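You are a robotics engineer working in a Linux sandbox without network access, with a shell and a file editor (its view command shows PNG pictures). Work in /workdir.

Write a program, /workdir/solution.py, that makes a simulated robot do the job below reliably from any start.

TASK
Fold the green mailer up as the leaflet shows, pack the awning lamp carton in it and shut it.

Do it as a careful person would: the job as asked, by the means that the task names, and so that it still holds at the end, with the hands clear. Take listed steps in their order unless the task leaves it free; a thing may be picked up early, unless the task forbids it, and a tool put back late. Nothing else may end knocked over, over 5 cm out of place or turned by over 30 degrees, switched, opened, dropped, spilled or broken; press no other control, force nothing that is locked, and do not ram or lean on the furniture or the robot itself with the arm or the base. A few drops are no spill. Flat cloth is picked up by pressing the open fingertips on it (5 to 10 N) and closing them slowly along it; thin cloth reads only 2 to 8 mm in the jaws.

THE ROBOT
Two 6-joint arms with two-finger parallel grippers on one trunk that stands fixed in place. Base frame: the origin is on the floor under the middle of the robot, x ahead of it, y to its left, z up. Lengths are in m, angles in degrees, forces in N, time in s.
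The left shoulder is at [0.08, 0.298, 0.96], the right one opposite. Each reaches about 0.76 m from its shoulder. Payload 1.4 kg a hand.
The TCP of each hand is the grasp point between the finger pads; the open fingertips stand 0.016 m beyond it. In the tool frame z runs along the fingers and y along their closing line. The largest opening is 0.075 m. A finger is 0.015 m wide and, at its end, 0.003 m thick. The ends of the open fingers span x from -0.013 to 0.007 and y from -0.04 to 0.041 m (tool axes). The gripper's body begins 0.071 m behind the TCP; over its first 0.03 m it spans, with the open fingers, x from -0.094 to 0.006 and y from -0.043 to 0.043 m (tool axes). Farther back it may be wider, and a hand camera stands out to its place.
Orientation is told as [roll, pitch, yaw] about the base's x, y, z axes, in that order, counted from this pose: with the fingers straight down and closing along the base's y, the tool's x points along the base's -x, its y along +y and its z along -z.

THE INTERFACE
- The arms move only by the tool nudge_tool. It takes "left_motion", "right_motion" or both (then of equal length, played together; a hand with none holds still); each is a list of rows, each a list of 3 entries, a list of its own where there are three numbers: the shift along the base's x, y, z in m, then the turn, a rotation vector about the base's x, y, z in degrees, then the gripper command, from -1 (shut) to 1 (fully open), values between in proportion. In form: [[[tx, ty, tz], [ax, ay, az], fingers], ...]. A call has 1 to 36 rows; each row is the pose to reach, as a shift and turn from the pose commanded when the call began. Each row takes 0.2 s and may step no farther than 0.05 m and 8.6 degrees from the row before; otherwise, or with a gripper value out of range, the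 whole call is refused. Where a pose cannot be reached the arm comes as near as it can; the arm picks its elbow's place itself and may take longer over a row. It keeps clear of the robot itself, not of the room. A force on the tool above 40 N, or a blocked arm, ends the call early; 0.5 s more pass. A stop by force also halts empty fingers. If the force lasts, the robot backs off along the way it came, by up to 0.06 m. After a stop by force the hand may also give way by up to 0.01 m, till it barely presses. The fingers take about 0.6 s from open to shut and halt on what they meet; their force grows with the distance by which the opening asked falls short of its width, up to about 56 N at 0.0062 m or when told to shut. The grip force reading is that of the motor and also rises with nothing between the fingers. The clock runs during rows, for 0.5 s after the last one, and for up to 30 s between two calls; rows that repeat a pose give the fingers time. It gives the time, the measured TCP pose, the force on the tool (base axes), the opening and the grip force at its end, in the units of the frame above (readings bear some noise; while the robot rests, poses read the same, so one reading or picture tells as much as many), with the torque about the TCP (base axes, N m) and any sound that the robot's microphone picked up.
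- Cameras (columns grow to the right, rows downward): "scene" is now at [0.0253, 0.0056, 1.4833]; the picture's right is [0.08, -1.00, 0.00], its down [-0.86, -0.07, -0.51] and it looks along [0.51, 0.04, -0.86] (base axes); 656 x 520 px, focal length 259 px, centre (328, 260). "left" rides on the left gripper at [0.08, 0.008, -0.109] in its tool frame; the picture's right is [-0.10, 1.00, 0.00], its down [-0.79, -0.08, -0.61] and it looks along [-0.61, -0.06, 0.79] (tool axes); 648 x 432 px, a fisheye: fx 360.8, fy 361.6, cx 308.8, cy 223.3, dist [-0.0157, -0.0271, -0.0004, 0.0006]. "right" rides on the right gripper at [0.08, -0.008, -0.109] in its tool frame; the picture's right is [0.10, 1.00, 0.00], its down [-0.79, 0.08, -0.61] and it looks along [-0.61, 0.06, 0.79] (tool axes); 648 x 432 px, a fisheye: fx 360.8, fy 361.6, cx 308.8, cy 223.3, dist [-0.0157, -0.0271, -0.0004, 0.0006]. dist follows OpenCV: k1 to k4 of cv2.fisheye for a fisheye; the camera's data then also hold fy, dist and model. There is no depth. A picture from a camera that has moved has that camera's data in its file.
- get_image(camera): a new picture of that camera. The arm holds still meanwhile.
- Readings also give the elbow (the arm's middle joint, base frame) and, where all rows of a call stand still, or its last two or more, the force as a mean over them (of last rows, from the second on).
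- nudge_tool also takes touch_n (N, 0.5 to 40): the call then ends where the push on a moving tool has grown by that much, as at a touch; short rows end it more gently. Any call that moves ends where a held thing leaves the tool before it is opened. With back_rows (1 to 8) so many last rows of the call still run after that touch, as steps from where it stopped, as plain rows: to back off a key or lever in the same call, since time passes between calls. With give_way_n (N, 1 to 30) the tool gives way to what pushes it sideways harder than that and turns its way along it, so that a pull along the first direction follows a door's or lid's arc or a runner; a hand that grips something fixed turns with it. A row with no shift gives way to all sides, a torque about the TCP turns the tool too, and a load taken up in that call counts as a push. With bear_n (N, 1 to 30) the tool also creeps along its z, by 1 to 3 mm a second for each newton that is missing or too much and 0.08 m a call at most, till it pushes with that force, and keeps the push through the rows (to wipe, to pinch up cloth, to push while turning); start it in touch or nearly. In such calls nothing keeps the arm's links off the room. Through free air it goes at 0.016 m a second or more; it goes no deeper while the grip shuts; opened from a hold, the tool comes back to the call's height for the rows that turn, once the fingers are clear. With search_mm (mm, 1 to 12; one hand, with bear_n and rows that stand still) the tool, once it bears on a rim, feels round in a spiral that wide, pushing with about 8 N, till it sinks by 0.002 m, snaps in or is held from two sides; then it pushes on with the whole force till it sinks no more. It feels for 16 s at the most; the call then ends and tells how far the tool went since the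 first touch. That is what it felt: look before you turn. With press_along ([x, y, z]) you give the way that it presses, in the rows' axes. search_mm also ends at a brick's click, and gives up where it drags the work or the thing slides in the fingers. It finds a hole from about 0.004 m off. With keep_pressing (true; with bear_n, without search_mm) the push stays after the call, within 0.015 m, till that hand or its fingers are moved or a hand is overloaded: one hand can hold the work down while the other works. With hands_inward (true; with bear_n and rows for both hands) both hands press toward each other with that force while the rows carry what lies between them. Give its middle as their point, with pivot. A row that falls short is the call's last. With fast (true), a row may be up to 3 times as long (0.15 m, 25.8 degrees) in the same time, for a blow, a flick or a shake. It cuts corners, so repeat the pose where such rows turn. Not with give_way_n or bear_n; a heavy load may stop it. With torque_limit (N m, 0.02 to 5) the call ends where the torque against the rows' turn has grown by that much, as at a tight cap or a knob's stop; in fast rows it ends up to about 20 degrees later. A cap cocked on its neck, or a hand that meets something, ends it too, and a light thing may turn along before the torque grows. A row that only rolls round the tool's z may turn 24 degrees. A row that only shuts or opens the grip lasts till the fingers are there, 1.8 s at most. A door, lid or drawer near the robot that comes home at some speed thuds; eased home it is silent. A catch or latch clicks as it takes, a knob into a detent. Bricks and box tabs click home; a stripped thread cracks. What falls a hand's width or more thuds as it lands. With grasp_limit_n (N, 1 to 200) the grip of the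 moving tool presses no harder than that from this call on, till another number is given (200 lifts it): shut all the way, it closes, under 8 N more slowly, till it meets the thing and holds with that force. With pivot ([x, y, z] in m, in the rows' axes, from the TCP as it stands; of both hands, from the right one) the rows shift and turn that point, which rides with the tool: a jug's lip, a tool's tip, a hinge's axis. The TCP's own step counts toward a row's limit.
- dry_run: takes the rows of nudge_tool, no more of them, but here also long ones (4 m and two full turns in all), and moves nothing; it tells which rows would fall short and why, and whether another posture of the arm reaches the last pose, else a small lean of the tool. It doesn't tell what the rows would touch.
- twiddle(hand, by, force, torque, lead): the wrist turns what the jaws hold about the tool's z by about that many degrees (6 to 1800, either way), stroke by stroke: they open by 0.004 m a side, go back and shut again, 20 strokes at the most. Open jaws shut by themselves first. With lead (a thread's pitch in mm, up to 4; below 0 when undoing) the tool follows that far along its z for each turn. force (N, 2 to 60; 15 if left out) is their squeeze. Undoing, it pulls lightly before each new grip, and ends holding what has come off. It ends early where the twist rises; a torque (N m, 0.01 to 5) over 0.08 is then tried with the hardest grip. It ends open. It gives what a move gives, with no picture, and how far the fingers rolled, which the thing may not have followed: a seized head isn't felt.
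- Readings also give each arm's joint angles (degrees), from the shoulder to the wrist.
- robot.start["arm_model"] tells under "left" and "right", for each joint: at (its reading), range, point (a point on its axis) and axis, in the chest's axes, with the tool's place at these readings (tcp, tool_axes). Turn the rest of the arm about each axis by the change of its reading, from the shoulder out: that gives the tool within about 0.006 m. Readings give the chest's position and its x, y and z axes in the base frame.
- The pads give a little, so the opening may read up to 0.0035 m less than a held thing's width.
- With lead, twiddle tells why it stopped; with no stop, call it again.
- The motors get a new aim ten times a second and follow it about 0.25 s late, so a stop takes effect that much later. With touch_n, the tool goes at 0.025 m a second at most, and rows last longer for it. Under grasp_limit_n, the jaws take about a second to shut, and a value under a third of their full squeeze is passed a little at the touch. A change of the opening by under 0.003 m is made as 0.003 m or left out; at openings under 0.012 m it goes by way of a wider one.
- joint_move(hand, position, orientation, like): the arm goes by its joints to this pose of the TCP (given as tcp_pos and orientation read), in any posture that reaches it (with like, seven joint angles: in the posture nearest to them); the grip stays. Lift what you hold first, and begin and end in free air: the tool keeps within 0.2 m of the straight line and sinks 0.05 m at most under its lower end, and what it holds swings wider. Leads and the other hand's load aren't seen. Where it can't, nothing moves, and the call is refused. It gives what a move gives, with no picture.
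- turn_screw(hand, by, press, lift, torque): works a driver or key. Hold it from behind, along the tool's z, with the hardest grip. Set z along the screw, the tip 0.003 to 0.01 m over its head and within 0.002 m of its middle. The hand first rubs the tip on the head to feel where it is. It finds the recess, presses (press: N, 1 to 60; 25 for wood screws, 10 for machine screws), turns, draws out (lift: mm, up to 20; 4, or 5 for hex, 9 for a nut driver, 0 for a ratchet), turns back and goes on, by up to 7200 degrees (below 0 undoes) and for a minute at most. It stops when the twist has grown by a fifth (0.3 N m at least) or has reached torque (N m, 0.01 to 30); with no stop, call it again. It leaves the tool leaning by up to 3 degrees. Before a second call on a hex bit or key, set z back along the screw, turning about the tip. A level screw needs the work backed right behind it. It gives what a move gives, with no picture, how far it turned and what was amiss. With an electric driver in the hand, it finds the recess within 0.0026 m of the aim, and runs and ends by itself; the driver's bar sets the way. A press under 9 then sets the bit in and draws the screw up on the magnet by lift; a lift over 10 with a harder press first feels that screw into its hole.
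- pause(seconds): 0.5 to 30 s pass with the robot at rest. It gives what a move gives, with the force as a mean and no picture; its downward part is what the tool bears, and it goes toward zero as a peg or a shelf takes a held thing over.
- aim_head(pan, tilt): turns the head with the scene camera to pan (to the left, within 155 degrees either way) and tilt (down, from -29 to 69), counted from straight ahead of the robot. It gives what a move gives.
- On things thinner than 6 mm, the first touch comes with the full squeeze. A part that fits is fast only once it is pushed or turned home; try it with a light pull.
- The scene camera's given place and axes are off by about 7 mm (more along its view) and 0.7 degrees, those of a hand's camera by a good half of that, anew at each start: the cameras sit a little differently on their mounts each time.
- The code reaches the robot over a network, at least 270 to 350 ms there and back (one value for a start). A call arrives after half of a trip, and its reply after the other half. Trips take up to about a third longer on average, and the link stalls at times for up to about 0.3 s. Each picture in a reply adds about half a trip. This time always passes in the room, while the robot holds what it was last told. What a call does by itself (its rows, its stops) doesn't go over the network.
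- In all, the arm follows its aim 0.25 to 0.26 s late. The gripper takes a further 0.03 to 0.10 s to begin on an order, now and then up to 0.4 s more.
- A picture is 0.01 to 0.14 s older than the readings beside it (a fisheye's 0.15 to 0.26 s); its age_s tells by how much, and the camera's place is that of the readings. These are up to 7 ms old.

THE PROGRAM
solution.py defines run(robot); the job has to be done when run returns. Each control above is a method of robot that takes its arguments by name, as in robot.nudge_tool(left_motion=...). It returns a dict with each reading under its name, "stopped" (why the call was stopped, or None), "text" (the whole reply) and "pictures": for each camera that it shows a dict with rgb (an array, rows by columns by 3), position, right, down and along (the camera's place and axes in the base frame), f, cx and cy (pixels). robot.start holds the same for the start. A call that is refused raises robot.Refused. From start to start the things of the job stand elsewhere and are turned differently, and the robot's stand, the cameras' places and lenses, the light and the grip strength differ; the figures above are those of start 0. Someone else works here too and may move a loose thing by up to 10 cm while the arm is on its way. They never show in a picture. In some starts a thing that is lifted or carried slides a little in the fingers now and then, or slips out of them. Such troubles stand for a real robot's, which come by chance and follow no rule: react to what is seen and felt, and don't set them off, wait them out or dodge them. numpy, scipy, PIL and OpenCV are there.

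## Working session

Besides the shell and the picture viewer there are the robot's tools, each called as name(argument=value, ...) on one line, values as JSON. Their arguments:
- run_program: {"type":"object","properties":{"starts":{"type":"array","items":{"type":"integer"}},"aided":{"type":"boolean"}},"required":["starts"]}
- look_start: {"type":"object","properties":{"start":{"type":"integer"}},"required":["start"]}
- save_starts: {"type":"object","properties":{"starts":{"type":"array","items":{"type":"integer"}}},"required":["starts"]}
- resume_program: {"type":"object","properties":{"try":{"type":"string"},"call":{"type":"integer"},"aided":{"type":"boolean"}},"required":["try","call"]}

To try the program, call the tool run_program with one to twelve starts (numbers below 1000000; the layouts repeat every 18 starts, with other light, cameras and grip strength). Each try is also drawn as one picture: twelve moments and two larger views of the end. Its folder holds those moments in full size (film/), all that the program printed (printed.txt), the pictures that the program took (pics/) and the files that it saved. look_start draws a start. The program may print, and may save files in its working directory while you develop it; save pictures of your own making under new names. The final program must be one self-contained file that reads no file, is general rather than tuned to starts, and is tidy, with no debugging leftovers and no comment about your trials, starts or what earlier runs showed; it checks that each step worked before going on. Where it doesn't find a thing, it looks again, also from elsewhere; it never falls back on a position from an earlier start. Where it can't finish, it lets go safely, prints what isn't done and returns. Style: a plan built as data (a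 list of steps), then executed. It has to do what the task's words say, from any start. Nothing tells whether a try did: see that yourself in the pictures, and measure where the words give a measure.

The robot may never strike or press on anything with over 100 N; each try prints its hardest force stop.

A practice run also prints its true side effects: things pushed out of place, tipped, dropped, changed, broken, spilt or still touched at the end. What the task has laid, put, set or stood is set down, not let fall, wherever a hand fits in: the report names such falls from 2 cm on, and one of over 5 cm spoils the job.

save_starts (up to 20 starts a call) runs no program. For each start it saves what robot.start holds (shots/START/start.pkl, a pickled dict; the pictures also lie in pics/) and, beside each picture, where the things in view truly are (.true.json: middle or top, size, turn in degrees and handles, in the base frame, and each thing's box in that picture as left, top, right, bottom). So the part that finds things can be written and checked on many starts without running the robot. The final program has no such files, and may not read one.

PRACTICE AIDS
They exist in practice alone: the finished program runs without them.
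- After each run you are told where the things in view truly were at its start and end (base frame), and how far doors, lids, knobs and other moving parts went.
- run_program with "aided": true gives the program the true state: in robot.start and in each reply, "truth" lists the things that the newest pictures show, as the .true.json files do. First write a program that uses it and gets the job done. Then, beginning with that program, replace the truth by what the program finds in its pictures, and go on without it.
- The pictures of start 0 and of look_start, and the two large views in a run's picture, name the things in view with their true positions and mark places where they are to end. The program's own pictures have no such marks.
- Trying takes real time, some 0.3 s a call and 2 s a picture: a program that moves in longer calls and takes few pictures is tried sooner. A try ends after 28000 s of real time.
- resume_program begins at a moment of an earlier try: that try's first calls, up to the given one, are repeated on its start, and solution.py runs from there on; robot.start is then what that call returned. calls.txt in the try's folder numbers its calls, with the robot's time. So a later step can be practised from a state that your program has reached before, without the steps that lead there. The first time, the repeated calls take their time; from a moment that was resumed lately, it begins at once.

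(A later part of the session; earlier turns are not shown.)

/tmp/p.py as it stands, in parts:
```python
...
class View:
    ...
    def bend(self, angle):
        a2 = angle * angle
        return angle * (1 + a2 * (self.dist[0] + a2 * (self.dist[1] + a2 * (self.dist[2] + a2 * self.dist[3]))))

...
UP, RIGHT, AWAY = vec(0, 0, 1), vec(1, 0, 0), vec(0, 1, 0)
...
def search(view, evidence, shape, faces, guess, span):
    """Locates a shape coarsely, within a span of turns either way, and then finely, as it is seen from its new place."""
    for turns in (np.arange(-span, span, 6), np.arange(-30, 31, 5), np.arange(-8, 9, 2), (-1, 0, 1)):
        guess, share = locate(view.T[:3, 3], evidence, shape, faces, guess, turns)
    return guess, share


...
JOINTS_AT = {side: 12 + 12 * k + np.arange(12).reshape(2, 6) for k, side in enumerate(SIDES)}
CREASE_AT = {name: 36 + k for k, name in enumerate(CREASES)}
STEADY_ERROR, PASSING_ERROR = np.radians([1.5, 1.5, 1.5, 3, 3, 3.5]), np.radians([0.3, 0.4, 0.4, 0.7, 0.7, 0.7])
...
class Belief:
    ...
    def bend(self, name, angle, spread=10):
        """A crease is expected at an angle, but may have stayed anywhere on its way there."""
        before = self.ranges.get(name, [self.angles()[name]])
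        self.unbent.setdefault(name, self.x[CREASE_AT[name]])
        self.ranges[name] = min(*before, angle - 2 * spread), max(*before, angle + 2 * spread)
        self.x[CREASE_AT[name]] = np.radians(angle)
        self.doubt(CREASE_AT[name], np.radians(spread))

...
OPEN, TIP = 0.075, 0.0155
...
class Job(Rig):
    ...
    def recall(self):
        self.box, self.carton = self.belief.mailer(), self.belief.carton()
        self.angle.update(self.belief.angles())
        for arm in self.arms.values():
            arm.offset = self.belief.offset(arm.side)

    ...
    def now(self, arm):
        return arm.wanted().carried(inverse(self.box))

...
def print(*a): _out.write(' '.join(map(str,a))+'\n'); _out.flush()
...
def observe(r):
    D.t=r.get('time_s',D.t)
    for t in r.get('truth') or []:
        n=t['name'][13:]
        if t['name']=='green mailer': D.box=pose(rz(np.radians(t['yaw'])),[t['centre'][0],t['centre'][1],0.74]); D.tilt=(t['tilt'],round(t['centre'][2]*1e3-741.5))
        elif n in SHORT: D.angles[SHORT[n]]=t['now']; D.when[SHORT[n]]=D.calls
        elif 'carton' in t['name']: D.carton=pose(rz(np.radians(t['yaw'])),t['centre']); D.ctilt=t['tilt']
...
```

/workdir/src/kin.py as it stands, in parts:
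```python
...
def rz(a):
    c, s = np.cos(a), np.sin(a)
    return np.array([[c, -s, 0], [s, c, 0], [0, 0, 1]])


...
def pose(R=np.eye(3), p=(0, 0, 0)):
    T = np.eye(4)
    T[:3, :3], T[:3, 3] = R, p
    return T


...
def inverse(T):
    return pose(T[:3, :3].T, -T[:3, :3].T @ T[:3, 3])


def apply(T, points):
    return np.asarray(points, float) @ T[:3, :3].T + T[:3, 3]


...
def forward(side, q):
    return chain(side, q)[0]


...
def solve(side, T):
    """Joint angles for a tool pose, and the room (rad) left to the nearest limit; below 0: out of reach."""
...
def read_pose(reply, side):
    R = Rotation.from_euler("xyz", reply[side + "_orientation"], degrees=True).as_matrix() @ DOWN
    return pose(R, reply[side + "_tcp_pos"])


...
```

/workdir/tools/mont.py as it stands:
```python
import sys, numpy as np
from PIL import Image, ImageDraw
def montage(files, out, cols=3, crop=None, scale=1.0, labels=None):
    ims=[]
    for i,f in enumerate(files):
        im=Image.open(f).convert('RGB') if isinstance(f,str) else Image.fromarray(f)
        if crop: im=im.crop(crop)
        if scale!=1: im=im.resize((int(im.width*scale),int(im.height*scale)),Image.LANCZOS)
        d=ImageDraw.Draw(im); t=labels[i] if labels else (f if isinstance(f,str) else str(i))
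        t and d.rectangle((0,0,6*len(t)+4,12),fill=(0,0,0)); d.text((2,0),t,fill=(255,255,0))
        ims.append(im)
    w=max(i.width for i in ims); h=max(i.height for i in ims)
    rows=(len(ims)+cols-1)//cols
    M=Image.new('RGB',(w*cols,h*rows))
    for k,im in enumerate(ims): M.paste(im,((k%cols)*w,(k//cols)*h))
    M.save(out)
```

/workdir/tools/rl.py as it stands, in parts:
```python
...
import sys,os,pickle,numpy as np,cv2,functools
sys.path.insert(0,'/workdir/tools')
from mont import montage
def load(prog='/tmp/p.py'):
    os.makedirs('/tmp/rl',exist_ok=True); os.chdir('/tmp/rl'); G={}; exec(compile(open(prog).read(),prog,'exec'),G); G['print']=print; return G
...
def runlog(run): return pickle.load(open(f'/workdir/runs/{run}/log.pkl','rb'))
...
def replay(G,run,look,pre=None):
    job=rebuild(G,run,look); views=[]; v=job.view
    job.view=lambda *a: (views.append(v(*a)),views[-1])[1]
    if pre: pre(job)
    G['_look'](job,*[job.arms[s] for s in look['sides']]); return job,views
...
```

View /workdir/out/m.png

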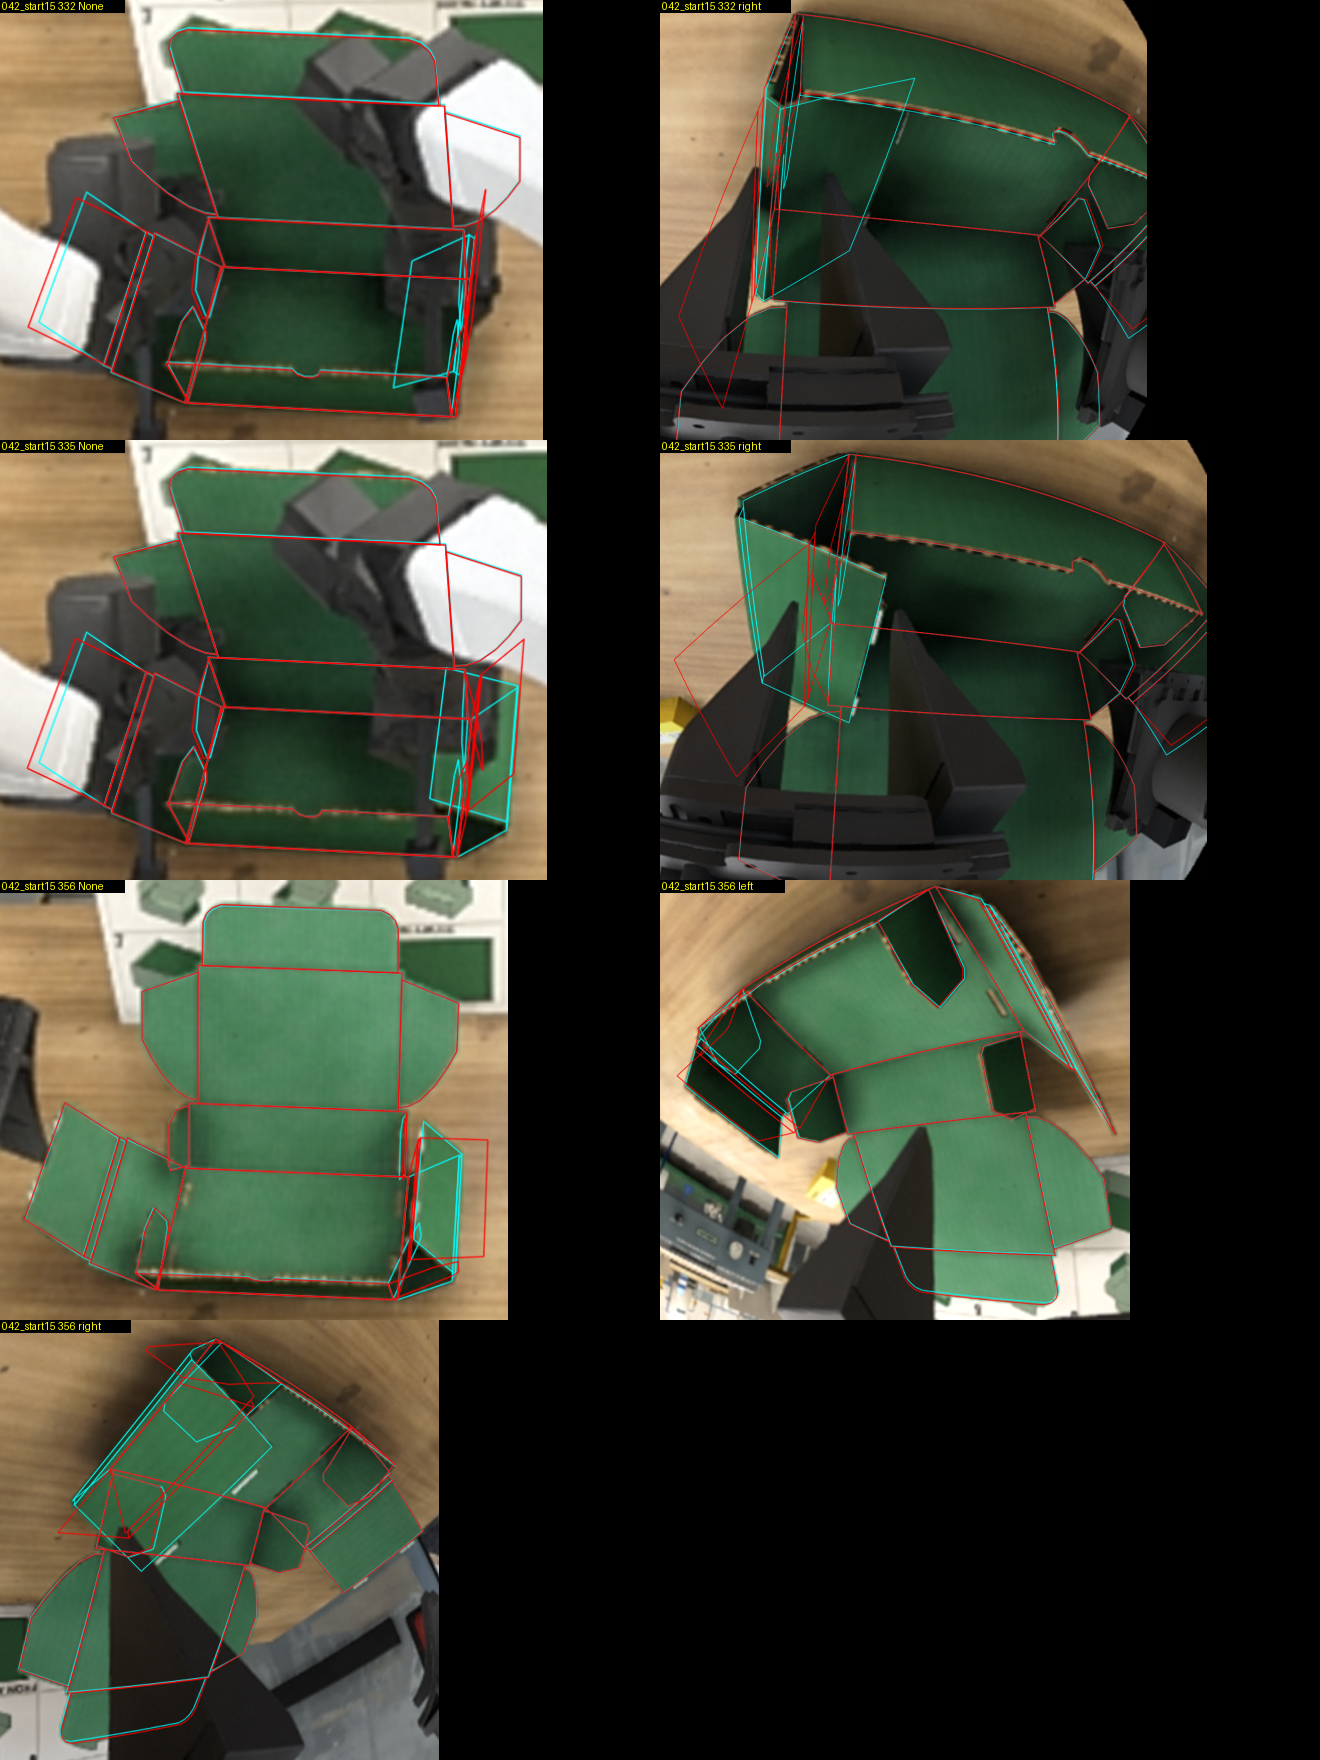

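```bash
cd /workdir; cat > /tmp/w/rolls.py <<'E'
import pickle,re,sys
for s in (0,1,2,3,4,5,6,7,10,13,15):
    run=f'042_start{s}'; L=pickle.load(open(f'/workdir/runs/{run}/log.pkl','rb')); by={e['call']:e for e in L['log']}
    lines=open(f'/workdir/runs/{run}/log.txt').read().split('\n'); side=None; n=0
    for l in lines:
        m=re.match(r'== lock_wall (\w)',l)
        if m: side={'l':'left','r':'right'}[m[1]]; n+=1
        elif l.startswith('=='): side=None
        m=re.match(r'  (over|squeezed|hard|seat \d) \[(\d+)\]',l)
        if side and m and n<=2 and m[1] not in('seat 2','seat 3','seat 4'):
            r=by[int(m[2])]['r']; T={t['name'][13:]:t.get('now') for t in r.get('truth') or []}
            g=lambda k:f"{T[k]:.0f}" if T.get(k) is not None else '-'
            print(s,side[0],m[1],'F',g('front wall'),'B',g('back wall'),'FE',g(side+' front ear'),'BE',g(side+' back ear'),'O',g(side+' outer wall'),'T',g(side+' wall top'),'I',g(side+' inner wall'),re.search(side[0]+r'\[\S+',l)[0],r.get('heard') or '')
E
python3 /tmp/w/rolls.py
```

```text
0 r over F - B 87 FE -73 BE 90 O 89 T 30 I 41 r[99,10,79]w58 
0 r squeezed F - B 87 FE -59 BE 90 O 89 T 95 I 67 r[116,12,39]w19 
0 r hard F - B 87 FE -61 BE 90 O 90 T 86 I 79 r[115,10,40]w16 
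0 r hard F - B 87 FE -65 BE 90 O 90 T 78 I 90 r[115,10,41]w15 
0 r hard F - B 87 FE -66 BE 90 O 90 T 70 I 110 r[118,9,41]w8 
0 r seat 0 F - B 87 FE -66 BE 90 O 90 T 80 I 100 r[119,11,38]w10 click, click
0 l over F 85 B - FE 93 BE 96 O 91 T 49 I 33 l[-64,2,63]w59 
0 l squeezed F 85 B 87 FE 90 BE 90 O 90 T 90 I 73 l[-78,4,19]w24 
0 l hard F 85 B 87 FE 90 BE 90 O 90 T 69 I 111 l[-84,5,19]w8 
0 l seat 0 F 85 B 87 FE 90 BE 90 O 90 T 76 I 104 l[-83,4,19]w9 
0 l seat 1 F 85 B 87 FE 90 BE 90 O 90 T 80 I 100 l[-83,5,18]w9 
1 l over F - B 85 FE -72 BE 90 O 89 T 51 I 31 l[-77,-7,70]w58 
1 l squeezed F 84 B 85 FE -60 BE 90 O 89 T 90 I 75 l[-93,-3,32]w20 
1 l hard F 85 B 85 FE -66 BE 90 O 90 T 70 I 110 l[-96,-3,33]w9 
1 l seat 0 F 85 B 85 FE -66 BE 90 O 90 T 80 I 100 l[-96,-4,26]w10 click, click
1 r over F 84 B - FE 103 BE 105 O 91 T 51 I 33 r[89,-19,64]w60 
1 r squeezed F 85 B 85 FE 90 BE 90 O 90 T 85 I 79 r[104,-18,25]w21 
1 r hard F 85 B 85 FE 90 BE 90 O 90 T 69 I 111 r[108,-18,25]w8 
1 r seat 0 F 85 B 85 FE 90 BE 90 O 90 T 79 I 101 r[109,-17,22]w9 
1 r seat 1 F 85 B 85 FE 90 BE 90 O 90 T 80 I 101 r[110,-17,21]w9 click, click
2 r over F - B 86 FE 93 BE 92 O 90 T 41 I 35 r[74,-4,73]w58 
2 r squeezed F 91 B 86 FE 90 BE 90 O 90 T 93 I 69 r[91,-2,30]w22 
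2 r hard F 91 B 86 FE 90 BE 90 O 90 T 69 I 111 r[95,-3,31]w8 
2 r seat 0 F 91 B 86 FE 90 BE 90 O 90 T 79 I 101 r[97,-2,30]w10 
2 r seat 1 F 91 B 86 FE 90 BE 90 O 90 T 80 I 101 r[96,-2,29]w10 click, click
2 l over F 91 B - FE 91 BE 91 O 90 T 52 I 31 l[-91,-16,65]w59 
2 l squeezed F 91 B 86 FE 90 BE 90 O 89 T 95 I 66 l[-106,-15,23]w24 
2 l hard F 91 B 86 FE 90 BE 90 O 90 T 70 I 110 l[-110,-17,24]w8 
2 l seat 0 F 91 B 86 FE 90 BE 90 O 90 T 76 I 104 l[-110,-15,23]w9 
2 l seat 1 F 91 B 87 FE 90 BE 90 O 90 T 80 I 100 l[-111,-15,23]w9 click, click
5 r over F - B 87 FE -72 BE 90 O 89 T 37 I 35 r[84,0,80]w60 
5 r squeezed F 84 B 87 FE -58 BE 90 O 89 T 95 I 67 r[97,1,21]w26 
5 r hard F 85 B 87 FE -65 BE 90 O 90 T 70 I 110 r[104,0,22]w9 
5 r seat 0 F 85 B 87 FE -65 BE 90 O 90 T 75 I 105 r[104,1,21]w10 
5 r seat 1 F 85 B 87 FE -65 BE 90 O 90 T 78 I 102 r[104,1,20]w10 
10 r over F - B 83 FE 93 BE 91 O 90 T 36 I 35 r[80,1,79]w58 
10 r squeezed F 89 B 83 FE 90 BE 90 O 90 T 69 I 111 r[101,1,29]w9 
10 r seat 0 F 89 B 83 FE 90 BE 90 O 90 T 66 I 114 r[99,-1,30]w9 
10 r seat 1 F 89 B 83 FE 90 BE 90 O 90 T 64 I 116 r[100,-1,29]w9 
10 r seat 5 F 89 B 83 FE 90 BE 90 O 90 T 61 I 118 r[101,-1,28]w9 
10 r over F 89 B - FE 90 BE 90 O 89 T 39 I 71 r[82,-7,66]w57 
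10 r squeezed F 89 B 83 FE 90 BE 90 O 90 T 62 I 118 r[103,-6,18]w9 
10 r seat 0 F 89 B 83 FE 90 BE 90 O 90 T 61 I 118 r[102,-7,18]w9 
10 r seat 1 F 89 B 83 FE 90 BE 90 O 90 T 61 I 119 r[101,-8,18]w9 
10 r seat 5 F 89 B 83 FE 90 BE 90 O 90 T 61 I 119 r[103,-8,18]w9 
15 r over F - B 85 FE 92 BE 91 O 90 T 36 I 36 r[76,-15,77]w57 
15 r squeezed F 91 B 85 FE 90 BE 90 O 90 T 68 I 112 r[98,-19,10]w9 
15 r seat 0 F 91 B 85 FE 90 BE 90 O 90 T 68 I 112 r[100,-20,8]w9 
15 r seat 1 F 91 B 85 FE 90 BE 90 O 90 T 68 I 112 r[98,-19,9]w9 
15 r seat 5 F 91 B 85 FE 90 BE 90 O 90 T 67 I 113 r[94,-15,17]w9 
15 r seat 0 F - B 85 FE 90 BE 96 O 37 T 49 I 76 r[102,-33,60]w7 
15 r seat 1 F - B 85 FE 92 BE 97 O 37 T 49 I 76 r[102,-33,60]w7 
15 r seat 5 F 74 B 85 FE 66 BE 90 O 32 T 32 I 59 r[107,-31,13]w0 
```

```bash
cd /workdir; cat > /tmp/w/fb.py <<'E'
import pickle,re,sys
for s in (0,1,2,3,4,5,6,7,10,13,15):
    run=f'042_start{s}'; L=pickle.load(open(f'/workdir/runs/{run}/log.pkl','rb')); by={e['call']:e for e in L['log']}
    lines=open(f'/workdir/runs/{run}/log.txt').read().split('\n'); step=None; out=[]; now={}
    def at(c):
        for e in L['log']:
            if e['call']>c: break
            now.update({t['name'][13:]:t.get('now') for t in e['r'].get('truth') or []})
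        return now
    mx=max((t['now'] for e in L['log'] for t in e['r'].get('truth') or [] if t['name'].endswith('front wall')),default=0)
    for l in lines:
        if l.startswith('STAGE 9') or 'RECOVER' in l and any('ease' in o for o in out): break
        m=re.match(r'== (\w+) (\w).*?\[(\d+)\]',l)
        if m:
            step=m[1]
            if step in('hold_front','fold_front_ear','fold_outer_wall','release_front','stand_back','set_front','ease_back','lock_wall'):
                a=at(int(m[3])); out.append(f"{a['front wall']:.0f}"+(f"/{a['back wall']:.1f}" if step in('set_front','ease_back','lock_wall') else '')+f" {step.replace('_front','').replace('fold','').replace('_wall','')}")
        m=re.match(r'  (upright|eased|stands) (.*?) \[',l)
        if m: out.append('('+m[2]+')')
    print(s,f'max{mx:.0f}',' '.join(out)[:420])
E
python3 /tmp/w/fb.py; grep -h "stage \|started" runs/042_start{2,10,15,4}/log.txt | grep front= | cut -c1-150 | head -24
```

```text
0 max159 ((60, 90, 8)) ((84, 90, 32)) 95 hold 81 _ear 81 _outer 80 release 80 hold 81 _ear 81 _outer 80 stand_back ((90, 88, 40)) 80/90.2 set (14) 92/90.5 ease_back (3.4) 92/87.1 lock
1 max158 ((60, 90, 0)) ((77, 90, 24)) 94 hold 82 _ear 81 _outer 81 release 81 hold 80 _ear 80 _outer 79 stand_back ((90, 88, 36)) 81/88.9 set (12) 92/89.0 ease_back (3.8) 92/85.2 lock
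2 max155 ((60, 90, 8)) ((84, 90, 32)) 93 hold 93 hold 93 hold 80 _ear 80 _outer 80 release 80 hold 79 _ear 78 _outer 78 stand_back ((90, 88, 40)) 78/89.9 set (15) 91/90.0 ease_back (3.4) 91/86.6 lock
3 max157 ((60, 90, 8)) ((84, 90, 32)) 94 hold 94 hold 94 hold 83 hold 85 hold 84 hold
4 max158 ((60, 90, 8)) ((84, 90, 32)) 94 hold 94 hold 90 hold 86 hold 82 hold 88 hold
5 max159 ((60, 90, 16)) ((84, 72, 40)) 95 hold 81 _ear 81 _outer 81 release 81 hold 86 hold
6 max148 ((60, 90, 16)) ((84, 72, 40)) 89 hold 89 hold 89 hold 89 hold 89 hold 89 hold
7 max147 ((60, 90, 8)) ((84, 90, 32)) 88 hold 88 hold 88 hold 88 hold 88 hold 88 hold
10 max149 ((60, 90, 16)) ((84, 72, 40)) 89 hold 81 _ear 80 _outer 80 release 80 hold 80 _ear 80 _outer 79 stand_back 79 stand_back ((90, 80, 44)) 80/87.2 set (13) 90/87.3 ease_back (3.9) 90/83.4 lock 89/83.2 lock
13 max148 ((60, 90, 8)) ((84, 90, 32)) 89 hold 89 hold 89 hold 89 hold 89 hold 89 hold
15 max153 ((60, 90, 8)) ((84, 90, 32)) 91 hold 91 hold 91 hold 91 hold 91 hold 80 _ear 80 _outer 79 release 79 hold 80 _ear 80 _outer 80 stand_back ((90, 88, 36)) 80/88.6 set (13) 92/88.8 ease_back (3.0) 92/85.7 lock 91/85.0 lock
  started [195] 364s @424,161,-90 tilt(3, 4) l[-16,19,3]w0 r[-4,-117,23]w0 front=29
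  stage 78 short 3 gain 1.0 [196] 366s @423,161,-90 l[-15,20,1]w0 r[-6,-82,45]w0 front=72
  stage 113 short 3 gain 1.07 [197] 368s @423,161,-90 l[-15,20,1]w0 r[-4,-57,46]w0 front=109
  stage 148 short 4 gain 1.21 [198] 370s @423,161,-90 l[-15,20,1]w0 r[0,-33,33]w0 LFE=-14 front=143 RFE=-14
  started [198] 372s @427,206,-85 l[-10,22,1]w0 r[0,-118,16]w0 front=22
  stage 78 short 20 gain 1.0 [199] 374s @427,206,-85 l[-10,22,1]w0 r[0,-98,42]w0 front=52
  stage 78 short -3 gain 1.34 [200] 375s @427,206,-85 l[-10,22,1]w0 r[0,-76,54]w0 front=74
  stage 113 short -11 gain 1.26 [201] 377s @427,206,-85 l[-10,22,1]w0 r[12,-36,53]w0 front=122
  stage 148 short 4 gain 0.97 [202] 378s @427,206,-85 l[-10,22,1]w0 r[9,-23,38]w0 LFE=-15 front=143 RFE=-15
  started [185] 340s @432,162,-89 l[20,6,-2]w0 r[28,-128,23]w0 front=33
  stage 78 short 0 gain 1.0 [186] 342s @432,162,-89 l[20,6,-2]w0 r[26,-94,50]w0 front=73
  stage 113 short 7 gain 1.01 [187] 344s @432,162,-89 l[20,6,-2]w0 r[30,-76,43]w0 front=99
  stage 148 short 3 gain 1.29 [188] 346s @432,162,-89 l[20,7,-2]w0 r[34,-53,28]w0 LFE=-12 front=142 RFE=-12
  started [192] 369s @424,159,-91 tilt(5, 6) l[-13,19,5]w0 r[-3,-123,22]w0 front=19
  stage 78 short 2 gain 1.0 [193] 371s @424,159,-91 l[-13,18,3]w0 r[-5,-85,47]w0 front=73
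  stage 113 short 3 gain 1.05 [194] 373s @424,159,-91 l[-13,18,3]w0 r[-2,-60,45]w0 front=110
  stage 148 short 5 gain 1.16 [195] 374s @424,159,-91 l[-13,18,3]w0 r[1,-38,34]w0 front=143 LFE=-15 RFE=-15
```

```bash
cd /workdir; cat > /tmp/w/vb.py <<'E'
import sys; sys.path.insert(0,'/workdir/tools')
from rl import *
G=load()
for s in (0,1,2,5,10,15):
    run=f'042_start{s}'; out=[]
    for look in runlog(run)['looks']:
        if look['angles'].get('back',0)>80 and len(out)<2:
            for start in (84,92):
                def pre(job):
                    b=job.belief
                    for n,v in look['angles'].items():
                        if n not in b.fixed: b.x[G['CREASE_AT'][n]]=np.radians(v)
                    b.bend('back',start,4); b.bend('front',start,4); job.recall()
                job,views=replay(G,run,look,pre); k=G['CREASE_AT']['back']
                out.append(f"{look['call']}{look['sides'][0][0]} B {job.angle['back']:.1f}/{look['angles']['back']:.1f}±{np.degrees(job.belief.P[k,k]**.5):.1f} F {job.angle['front']:.1f}/{look['angles']['front']:.1f}")
    print(s,' | '.join(out))
E
OMP_NUM_THREADS=1 python3 /tmp/w/vb.py
```

```text
0 267r B 86.9/86.9±0.9 F 86.7/92.0 | 267r B 87.1/86.9±0.9 F 91.8/92.0
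1 268l B 84.8/85.0±1.2 F 87.9/92.0 | 268l B 85.1/85.0±1.2 F 91.7/92.0
2 303r B 86.6/86.4±1.0 F 89.5/90.7 | 303r B 86.8/86.4±1.0 F 92.1/90.7
5 310r B 87.1/86.9±0.9 F 87.4/92.0 | 310r B 87.3/86.9±0.9 F 92.0/92.0
10 290r B 83.6/83.2±1.0 F 83.9/89.5 | 290r B 83.9/83.2±1.0 F 87.0/89.5
15 317r B 85.6/85.4±1.0 F 87.9/91.8 | 317r B 85.9/85.4±1.0 F 92.2/91.8
```

```bash
cd /workdir; cat > /tmp/w/cr.py <<'E'
import sys; sys.path.insert(0,'/workdir/tools')
from rl import *
import re
G=load(); globals().update({k:G[k] for k in 'forward solve read_pose apply inverse TIP UP pose rz'.split()})
for s in (0,1,2,3,4,5,6,7,10,13,15):
    run=f'042_start{s}'; L=runlog(run); txt=open(f'/workdir/runs/{run}/log.txt').read(); i=txt.index('== raise_front'); side={'l':'left','r':'right'}[txt[i+15]]
    m=list(re.finditer(r'stage 148 short (\S+) gain (\S+) \[(\d+)\]',txt[i:]))[-1]; c=int(m[3]); out=[]
    for e in L['log']:
        if c<=e['call']<=c+2:
            T={t['name']:t for t in e['r']['truth']}; b=T['green mailer']; B=pose(rz(np.radians(b['yaw'])),[*b['centre'][:2],0.74])
            tip=apply(inverse(B)@forward(side,solve(side,read_pose(e['r'],side))[0]+e['want'][side][1]),TIP*UP)
            out.append(f"{e['name'][:5]} {T['green mailer front wall']['now'] if 'green mailer front wall' in T else [t['now'] for t in T.values() if 'front wall' in t['name']]} {(tip*1e3).round().astype(int).tolist()} F{np.linalg.norm(e['want'][side][2]):.1f}")
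    print(s,m[1],m[2],' | '.join(out))
E
OMP_NUM_THREADS=1 python3 /tmp/w/cr.py
```

```text
0 1 1.27 nudge 144.2 [64, -11, 34] F9.4 | pause 159.1 [65, -6, 24] F9.4 | nudge 95.2 [58, -91, 129] F0.0
1 5 1.33 nudge 144.3 [-30, -38, 33] F9.9 | pause 157.7 [-29, -33, 25] F9.9 | nudge 94.3 [-41, -106, 138] F0.0
2 4 1.21 nudge 142.8 [0, -33, 33] F9.0 | pause 155.2 [-1, -29, 26] F9.0 | nudge 92.7 [12, -106, 137] F0.0
3 5 1.21 nudge 143.4 [27, -30, 34] F9.0 | pause 157.0 [27, -26, 25] F9.0 | nudge 93.9 [41, -103, 137] F0.0
4 5 1.16 nudge 143.2 [1, -38, 34] F8.6 | pause 157.8 [1, -33, 25] F8.6 | nudge 94.3 [15, -108, 136] F0.0
5 1 1.11 nudge 146.8 [59, -18, 38] F8.3 | pause 158.7 [59, -14, 29] F8.3 | nudge 95.0 [65, -101, 139] F0.0
6 5 1.15 nudge 141.4 [16, -37, 35] F8.6 | pause 148.5 [16, -34, 31] F8.6 | nudge 88.6 [32, -108, 137] F0.0
7 3 1.08 nudge 140.7 [-3, -37, 31] F8.0 | pause 147.3 [-3, -34, 28] F8.0 | nudge 87.9 [10, -109, 134] F0.0
10 4 0.97 nudge 143.3 [9, -23, 38] F7.2 | pause 149.0 [5, -20, 34] F7.2 | nudge 88.9 [18, -104, 133] F0.0
13 2 0.96 nudge 143.3 [44, -35, 34] F7.1 | pause 148.4 [43, -33, 31] F7.1 | nudge 88.6 [50, -111, 136] F0.0
15 3 1.29 nudge 141.8 [34, -53, 28] F9.6 | pause 152.8 [34, -49, 23] F9.6 | nudge 91.1 [42, -118, 137] F0.0
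```

```bash
cd /workdir; for s in 0 1 2 3 4 5 6 7 8 10 13 15; do echo -n "$s: "; awk '/== raise_front/{f=1} f&&/look/{l=$0} f&&/rocked|under|holds|started/{printf "%s |", $0} f&&/started/{print l; exit}' runs/042_start$s/log.txt | sed -E 's/ \[[0-9]+\] [0-9]+s//g; s/ (LO|RO|lid|flap|LI|RI|LT|RT|LW|RW|back|LBE|RBE)=-?[0-9]+//g; s/w0//g; s/ +/ /g; s/look.*box/box/; s/carton.*//'; done; grep -n "def test\|^def " sim/run.py | head -20
```

```text
0:  rocked @401,183,-87 tilt(13, 16) l[-26,172,52] r[46,-134,48] | under @407,184,-86 tilt(10, 12) l[-23,167,52] r[43,-113,4] | holds @406,184,-86 l[42,35,4] r[43,-112,4] front=16 | started @406,184,-86 l[42,35,4] r[43,-109,16] | box[18,14]-2 
1:  rocked @462,-150,-95 tilt(11, 12) l[-31,-152,46] r[59,154,44] | under @464,-151,-95 tilt(10, 12) l[-27,-125,6] r[58,153,45] | holds @463,-150,-95 l[-26,-124,6] r[-18,17,-3] front=23 | started @463,-150,-95 l[-26,-118,22] r[-18,17,-3] front=35 | box[5,-7]-1 
2:  rocked @420,161,-90 tilt(12, 14) l[-60,153,53] r[-3,-145,49] | under @425,161,-90 tilt(10, 12) l[-60,150,53] r[-3,-123,5] | holds @424,161,-90 tilt(5, 6) l[-15,19,4] r[-4,-122,5] front=14 | started @424,161,-90 tilt(3, 4) l[-16,19,3] r[-4,-117,23] front=29 | box[-7,-3]+1 
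3:  rocked @413,157,-91 tilt(13, 14) l[-55,155,52] r[28,-144,47] | under @415,157,-91 tilt(12, 14) l[-55,154,53] r[24,-120,6] | holds @414,157,-91 tilt(5, 6) l[19,22,4] r[24,-119,6] front=16 | started @413,157,-91 l[19,22,1] r[24,-110,27] front=40 | box[-7,-1]+1 
4:  rocked @420,159,-91 tilt(12, 14) l[-58,152,53] r[4,-149,48] | under @425,159,-91 tilt(10, 12) l[-58,148,54] r[-2,-126,8] | holds @424,159,-91 tilt(6, 6) l[-13,19,6] r[-2,-125,8] front=12 | started @424,159,-91 tilt(5, 6) l[-13,19,5] r[-3,-123,22] front=19 | box[-4,-5]+1 
5:  rocked @418,175,-92 tilt(10, 12) l[-47,154,56] r[53,-145,47] | under @422,176,-92 tilt(6, 8) l[-46,155,57] r[50,-125,5] | holds @421,176,-92 l[34,19,-2] r[50,-124,5] front=15 | started @421,176,-92 l[35,19,-2] r[51,-120,20] front=21 | box[5,2]-1 
6:  rocked @427,147,-91 tilt(9, 10) l[-72,146,58] r[22,-154,48] | under @427,147,-91 tilt(6, 8) l[-72,147,58] r[16,-126,7] | holds @427,147,-91 l[4,17,-2] r[16,-126,7] front=18 | started @427,147,-91 l[4,16,-3] r[14,-120,25] front=32 | box[-17,-4]+2 
7:  rocked @423,158,-90 tilt(12, 14) l[-61,150,54] r[-2,-149,48] | under @427,158,-89 tilt(10, 12) l[-58,148,54] r[-8,-126,4] | holds @426,158,-89 l[-18,19,0] r[-8,-125,3] front=21 | started @426,158,-89 l[-18,19,-1] r[-8,-118,22] front=34 | box[-8,-5]+0 
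8:  rocked @404,228,-85 tilt(12, 22) l[-29,168,50] r[54,-138,48] | under @414,232,-85 tilt(7, 8) l[-25,167,47] r[60,-124,0] | holds @414,232,-85 l[47,23,-2] r[60,-124,0] front=9 | started @414,232,-85 l[47,23,-2] r[61,-120,15] front=12 | box[17,6]-3 
10:  rocked @426,206,-84 tilt(10, 12) l[-50,155,59] r[-1,-142,49] | under @427,206,-85 tilt(7, 8) l[-53,155,59] r[1,-120,6] | holds @426,206,-85 l[-10,23,1] r[0,-119,6] front=17 | started @427,206,-85 l[-10,22,1] r[0,-118,16] front=22 | box[-1,1]+0 
13:  rocked @423,171,-88 tilt(11, 12) l[-41,151,54] r[33,-154,48] | under @428,172,-88 tilt(9, 10) l[-40,148,55] r[34,-131,4] | holds @428,172,-88 l[29,14,0] r[34,-131,4] front=18 | started @428,172,-88 l[29,14,0] r[35,-127,18] front=25 | box[5,-7]-1 
15:  rocked @428,162,-89 tilt(12, 14) l[-52,144,52] r[30,-158,47] | under @433,162,-89 tilt(10, 12) l[-52,139,52] r[28,-136,6] | holds @432,162,-89 l[20,6,-2] r[28,-135,5] front=22 | started @432,162,-89 l[20,6,-2] r[28,-128,23] front=33 | box[-3,-14]+0 
6:def trial(prog,start,out=None,extra={},**par):
```

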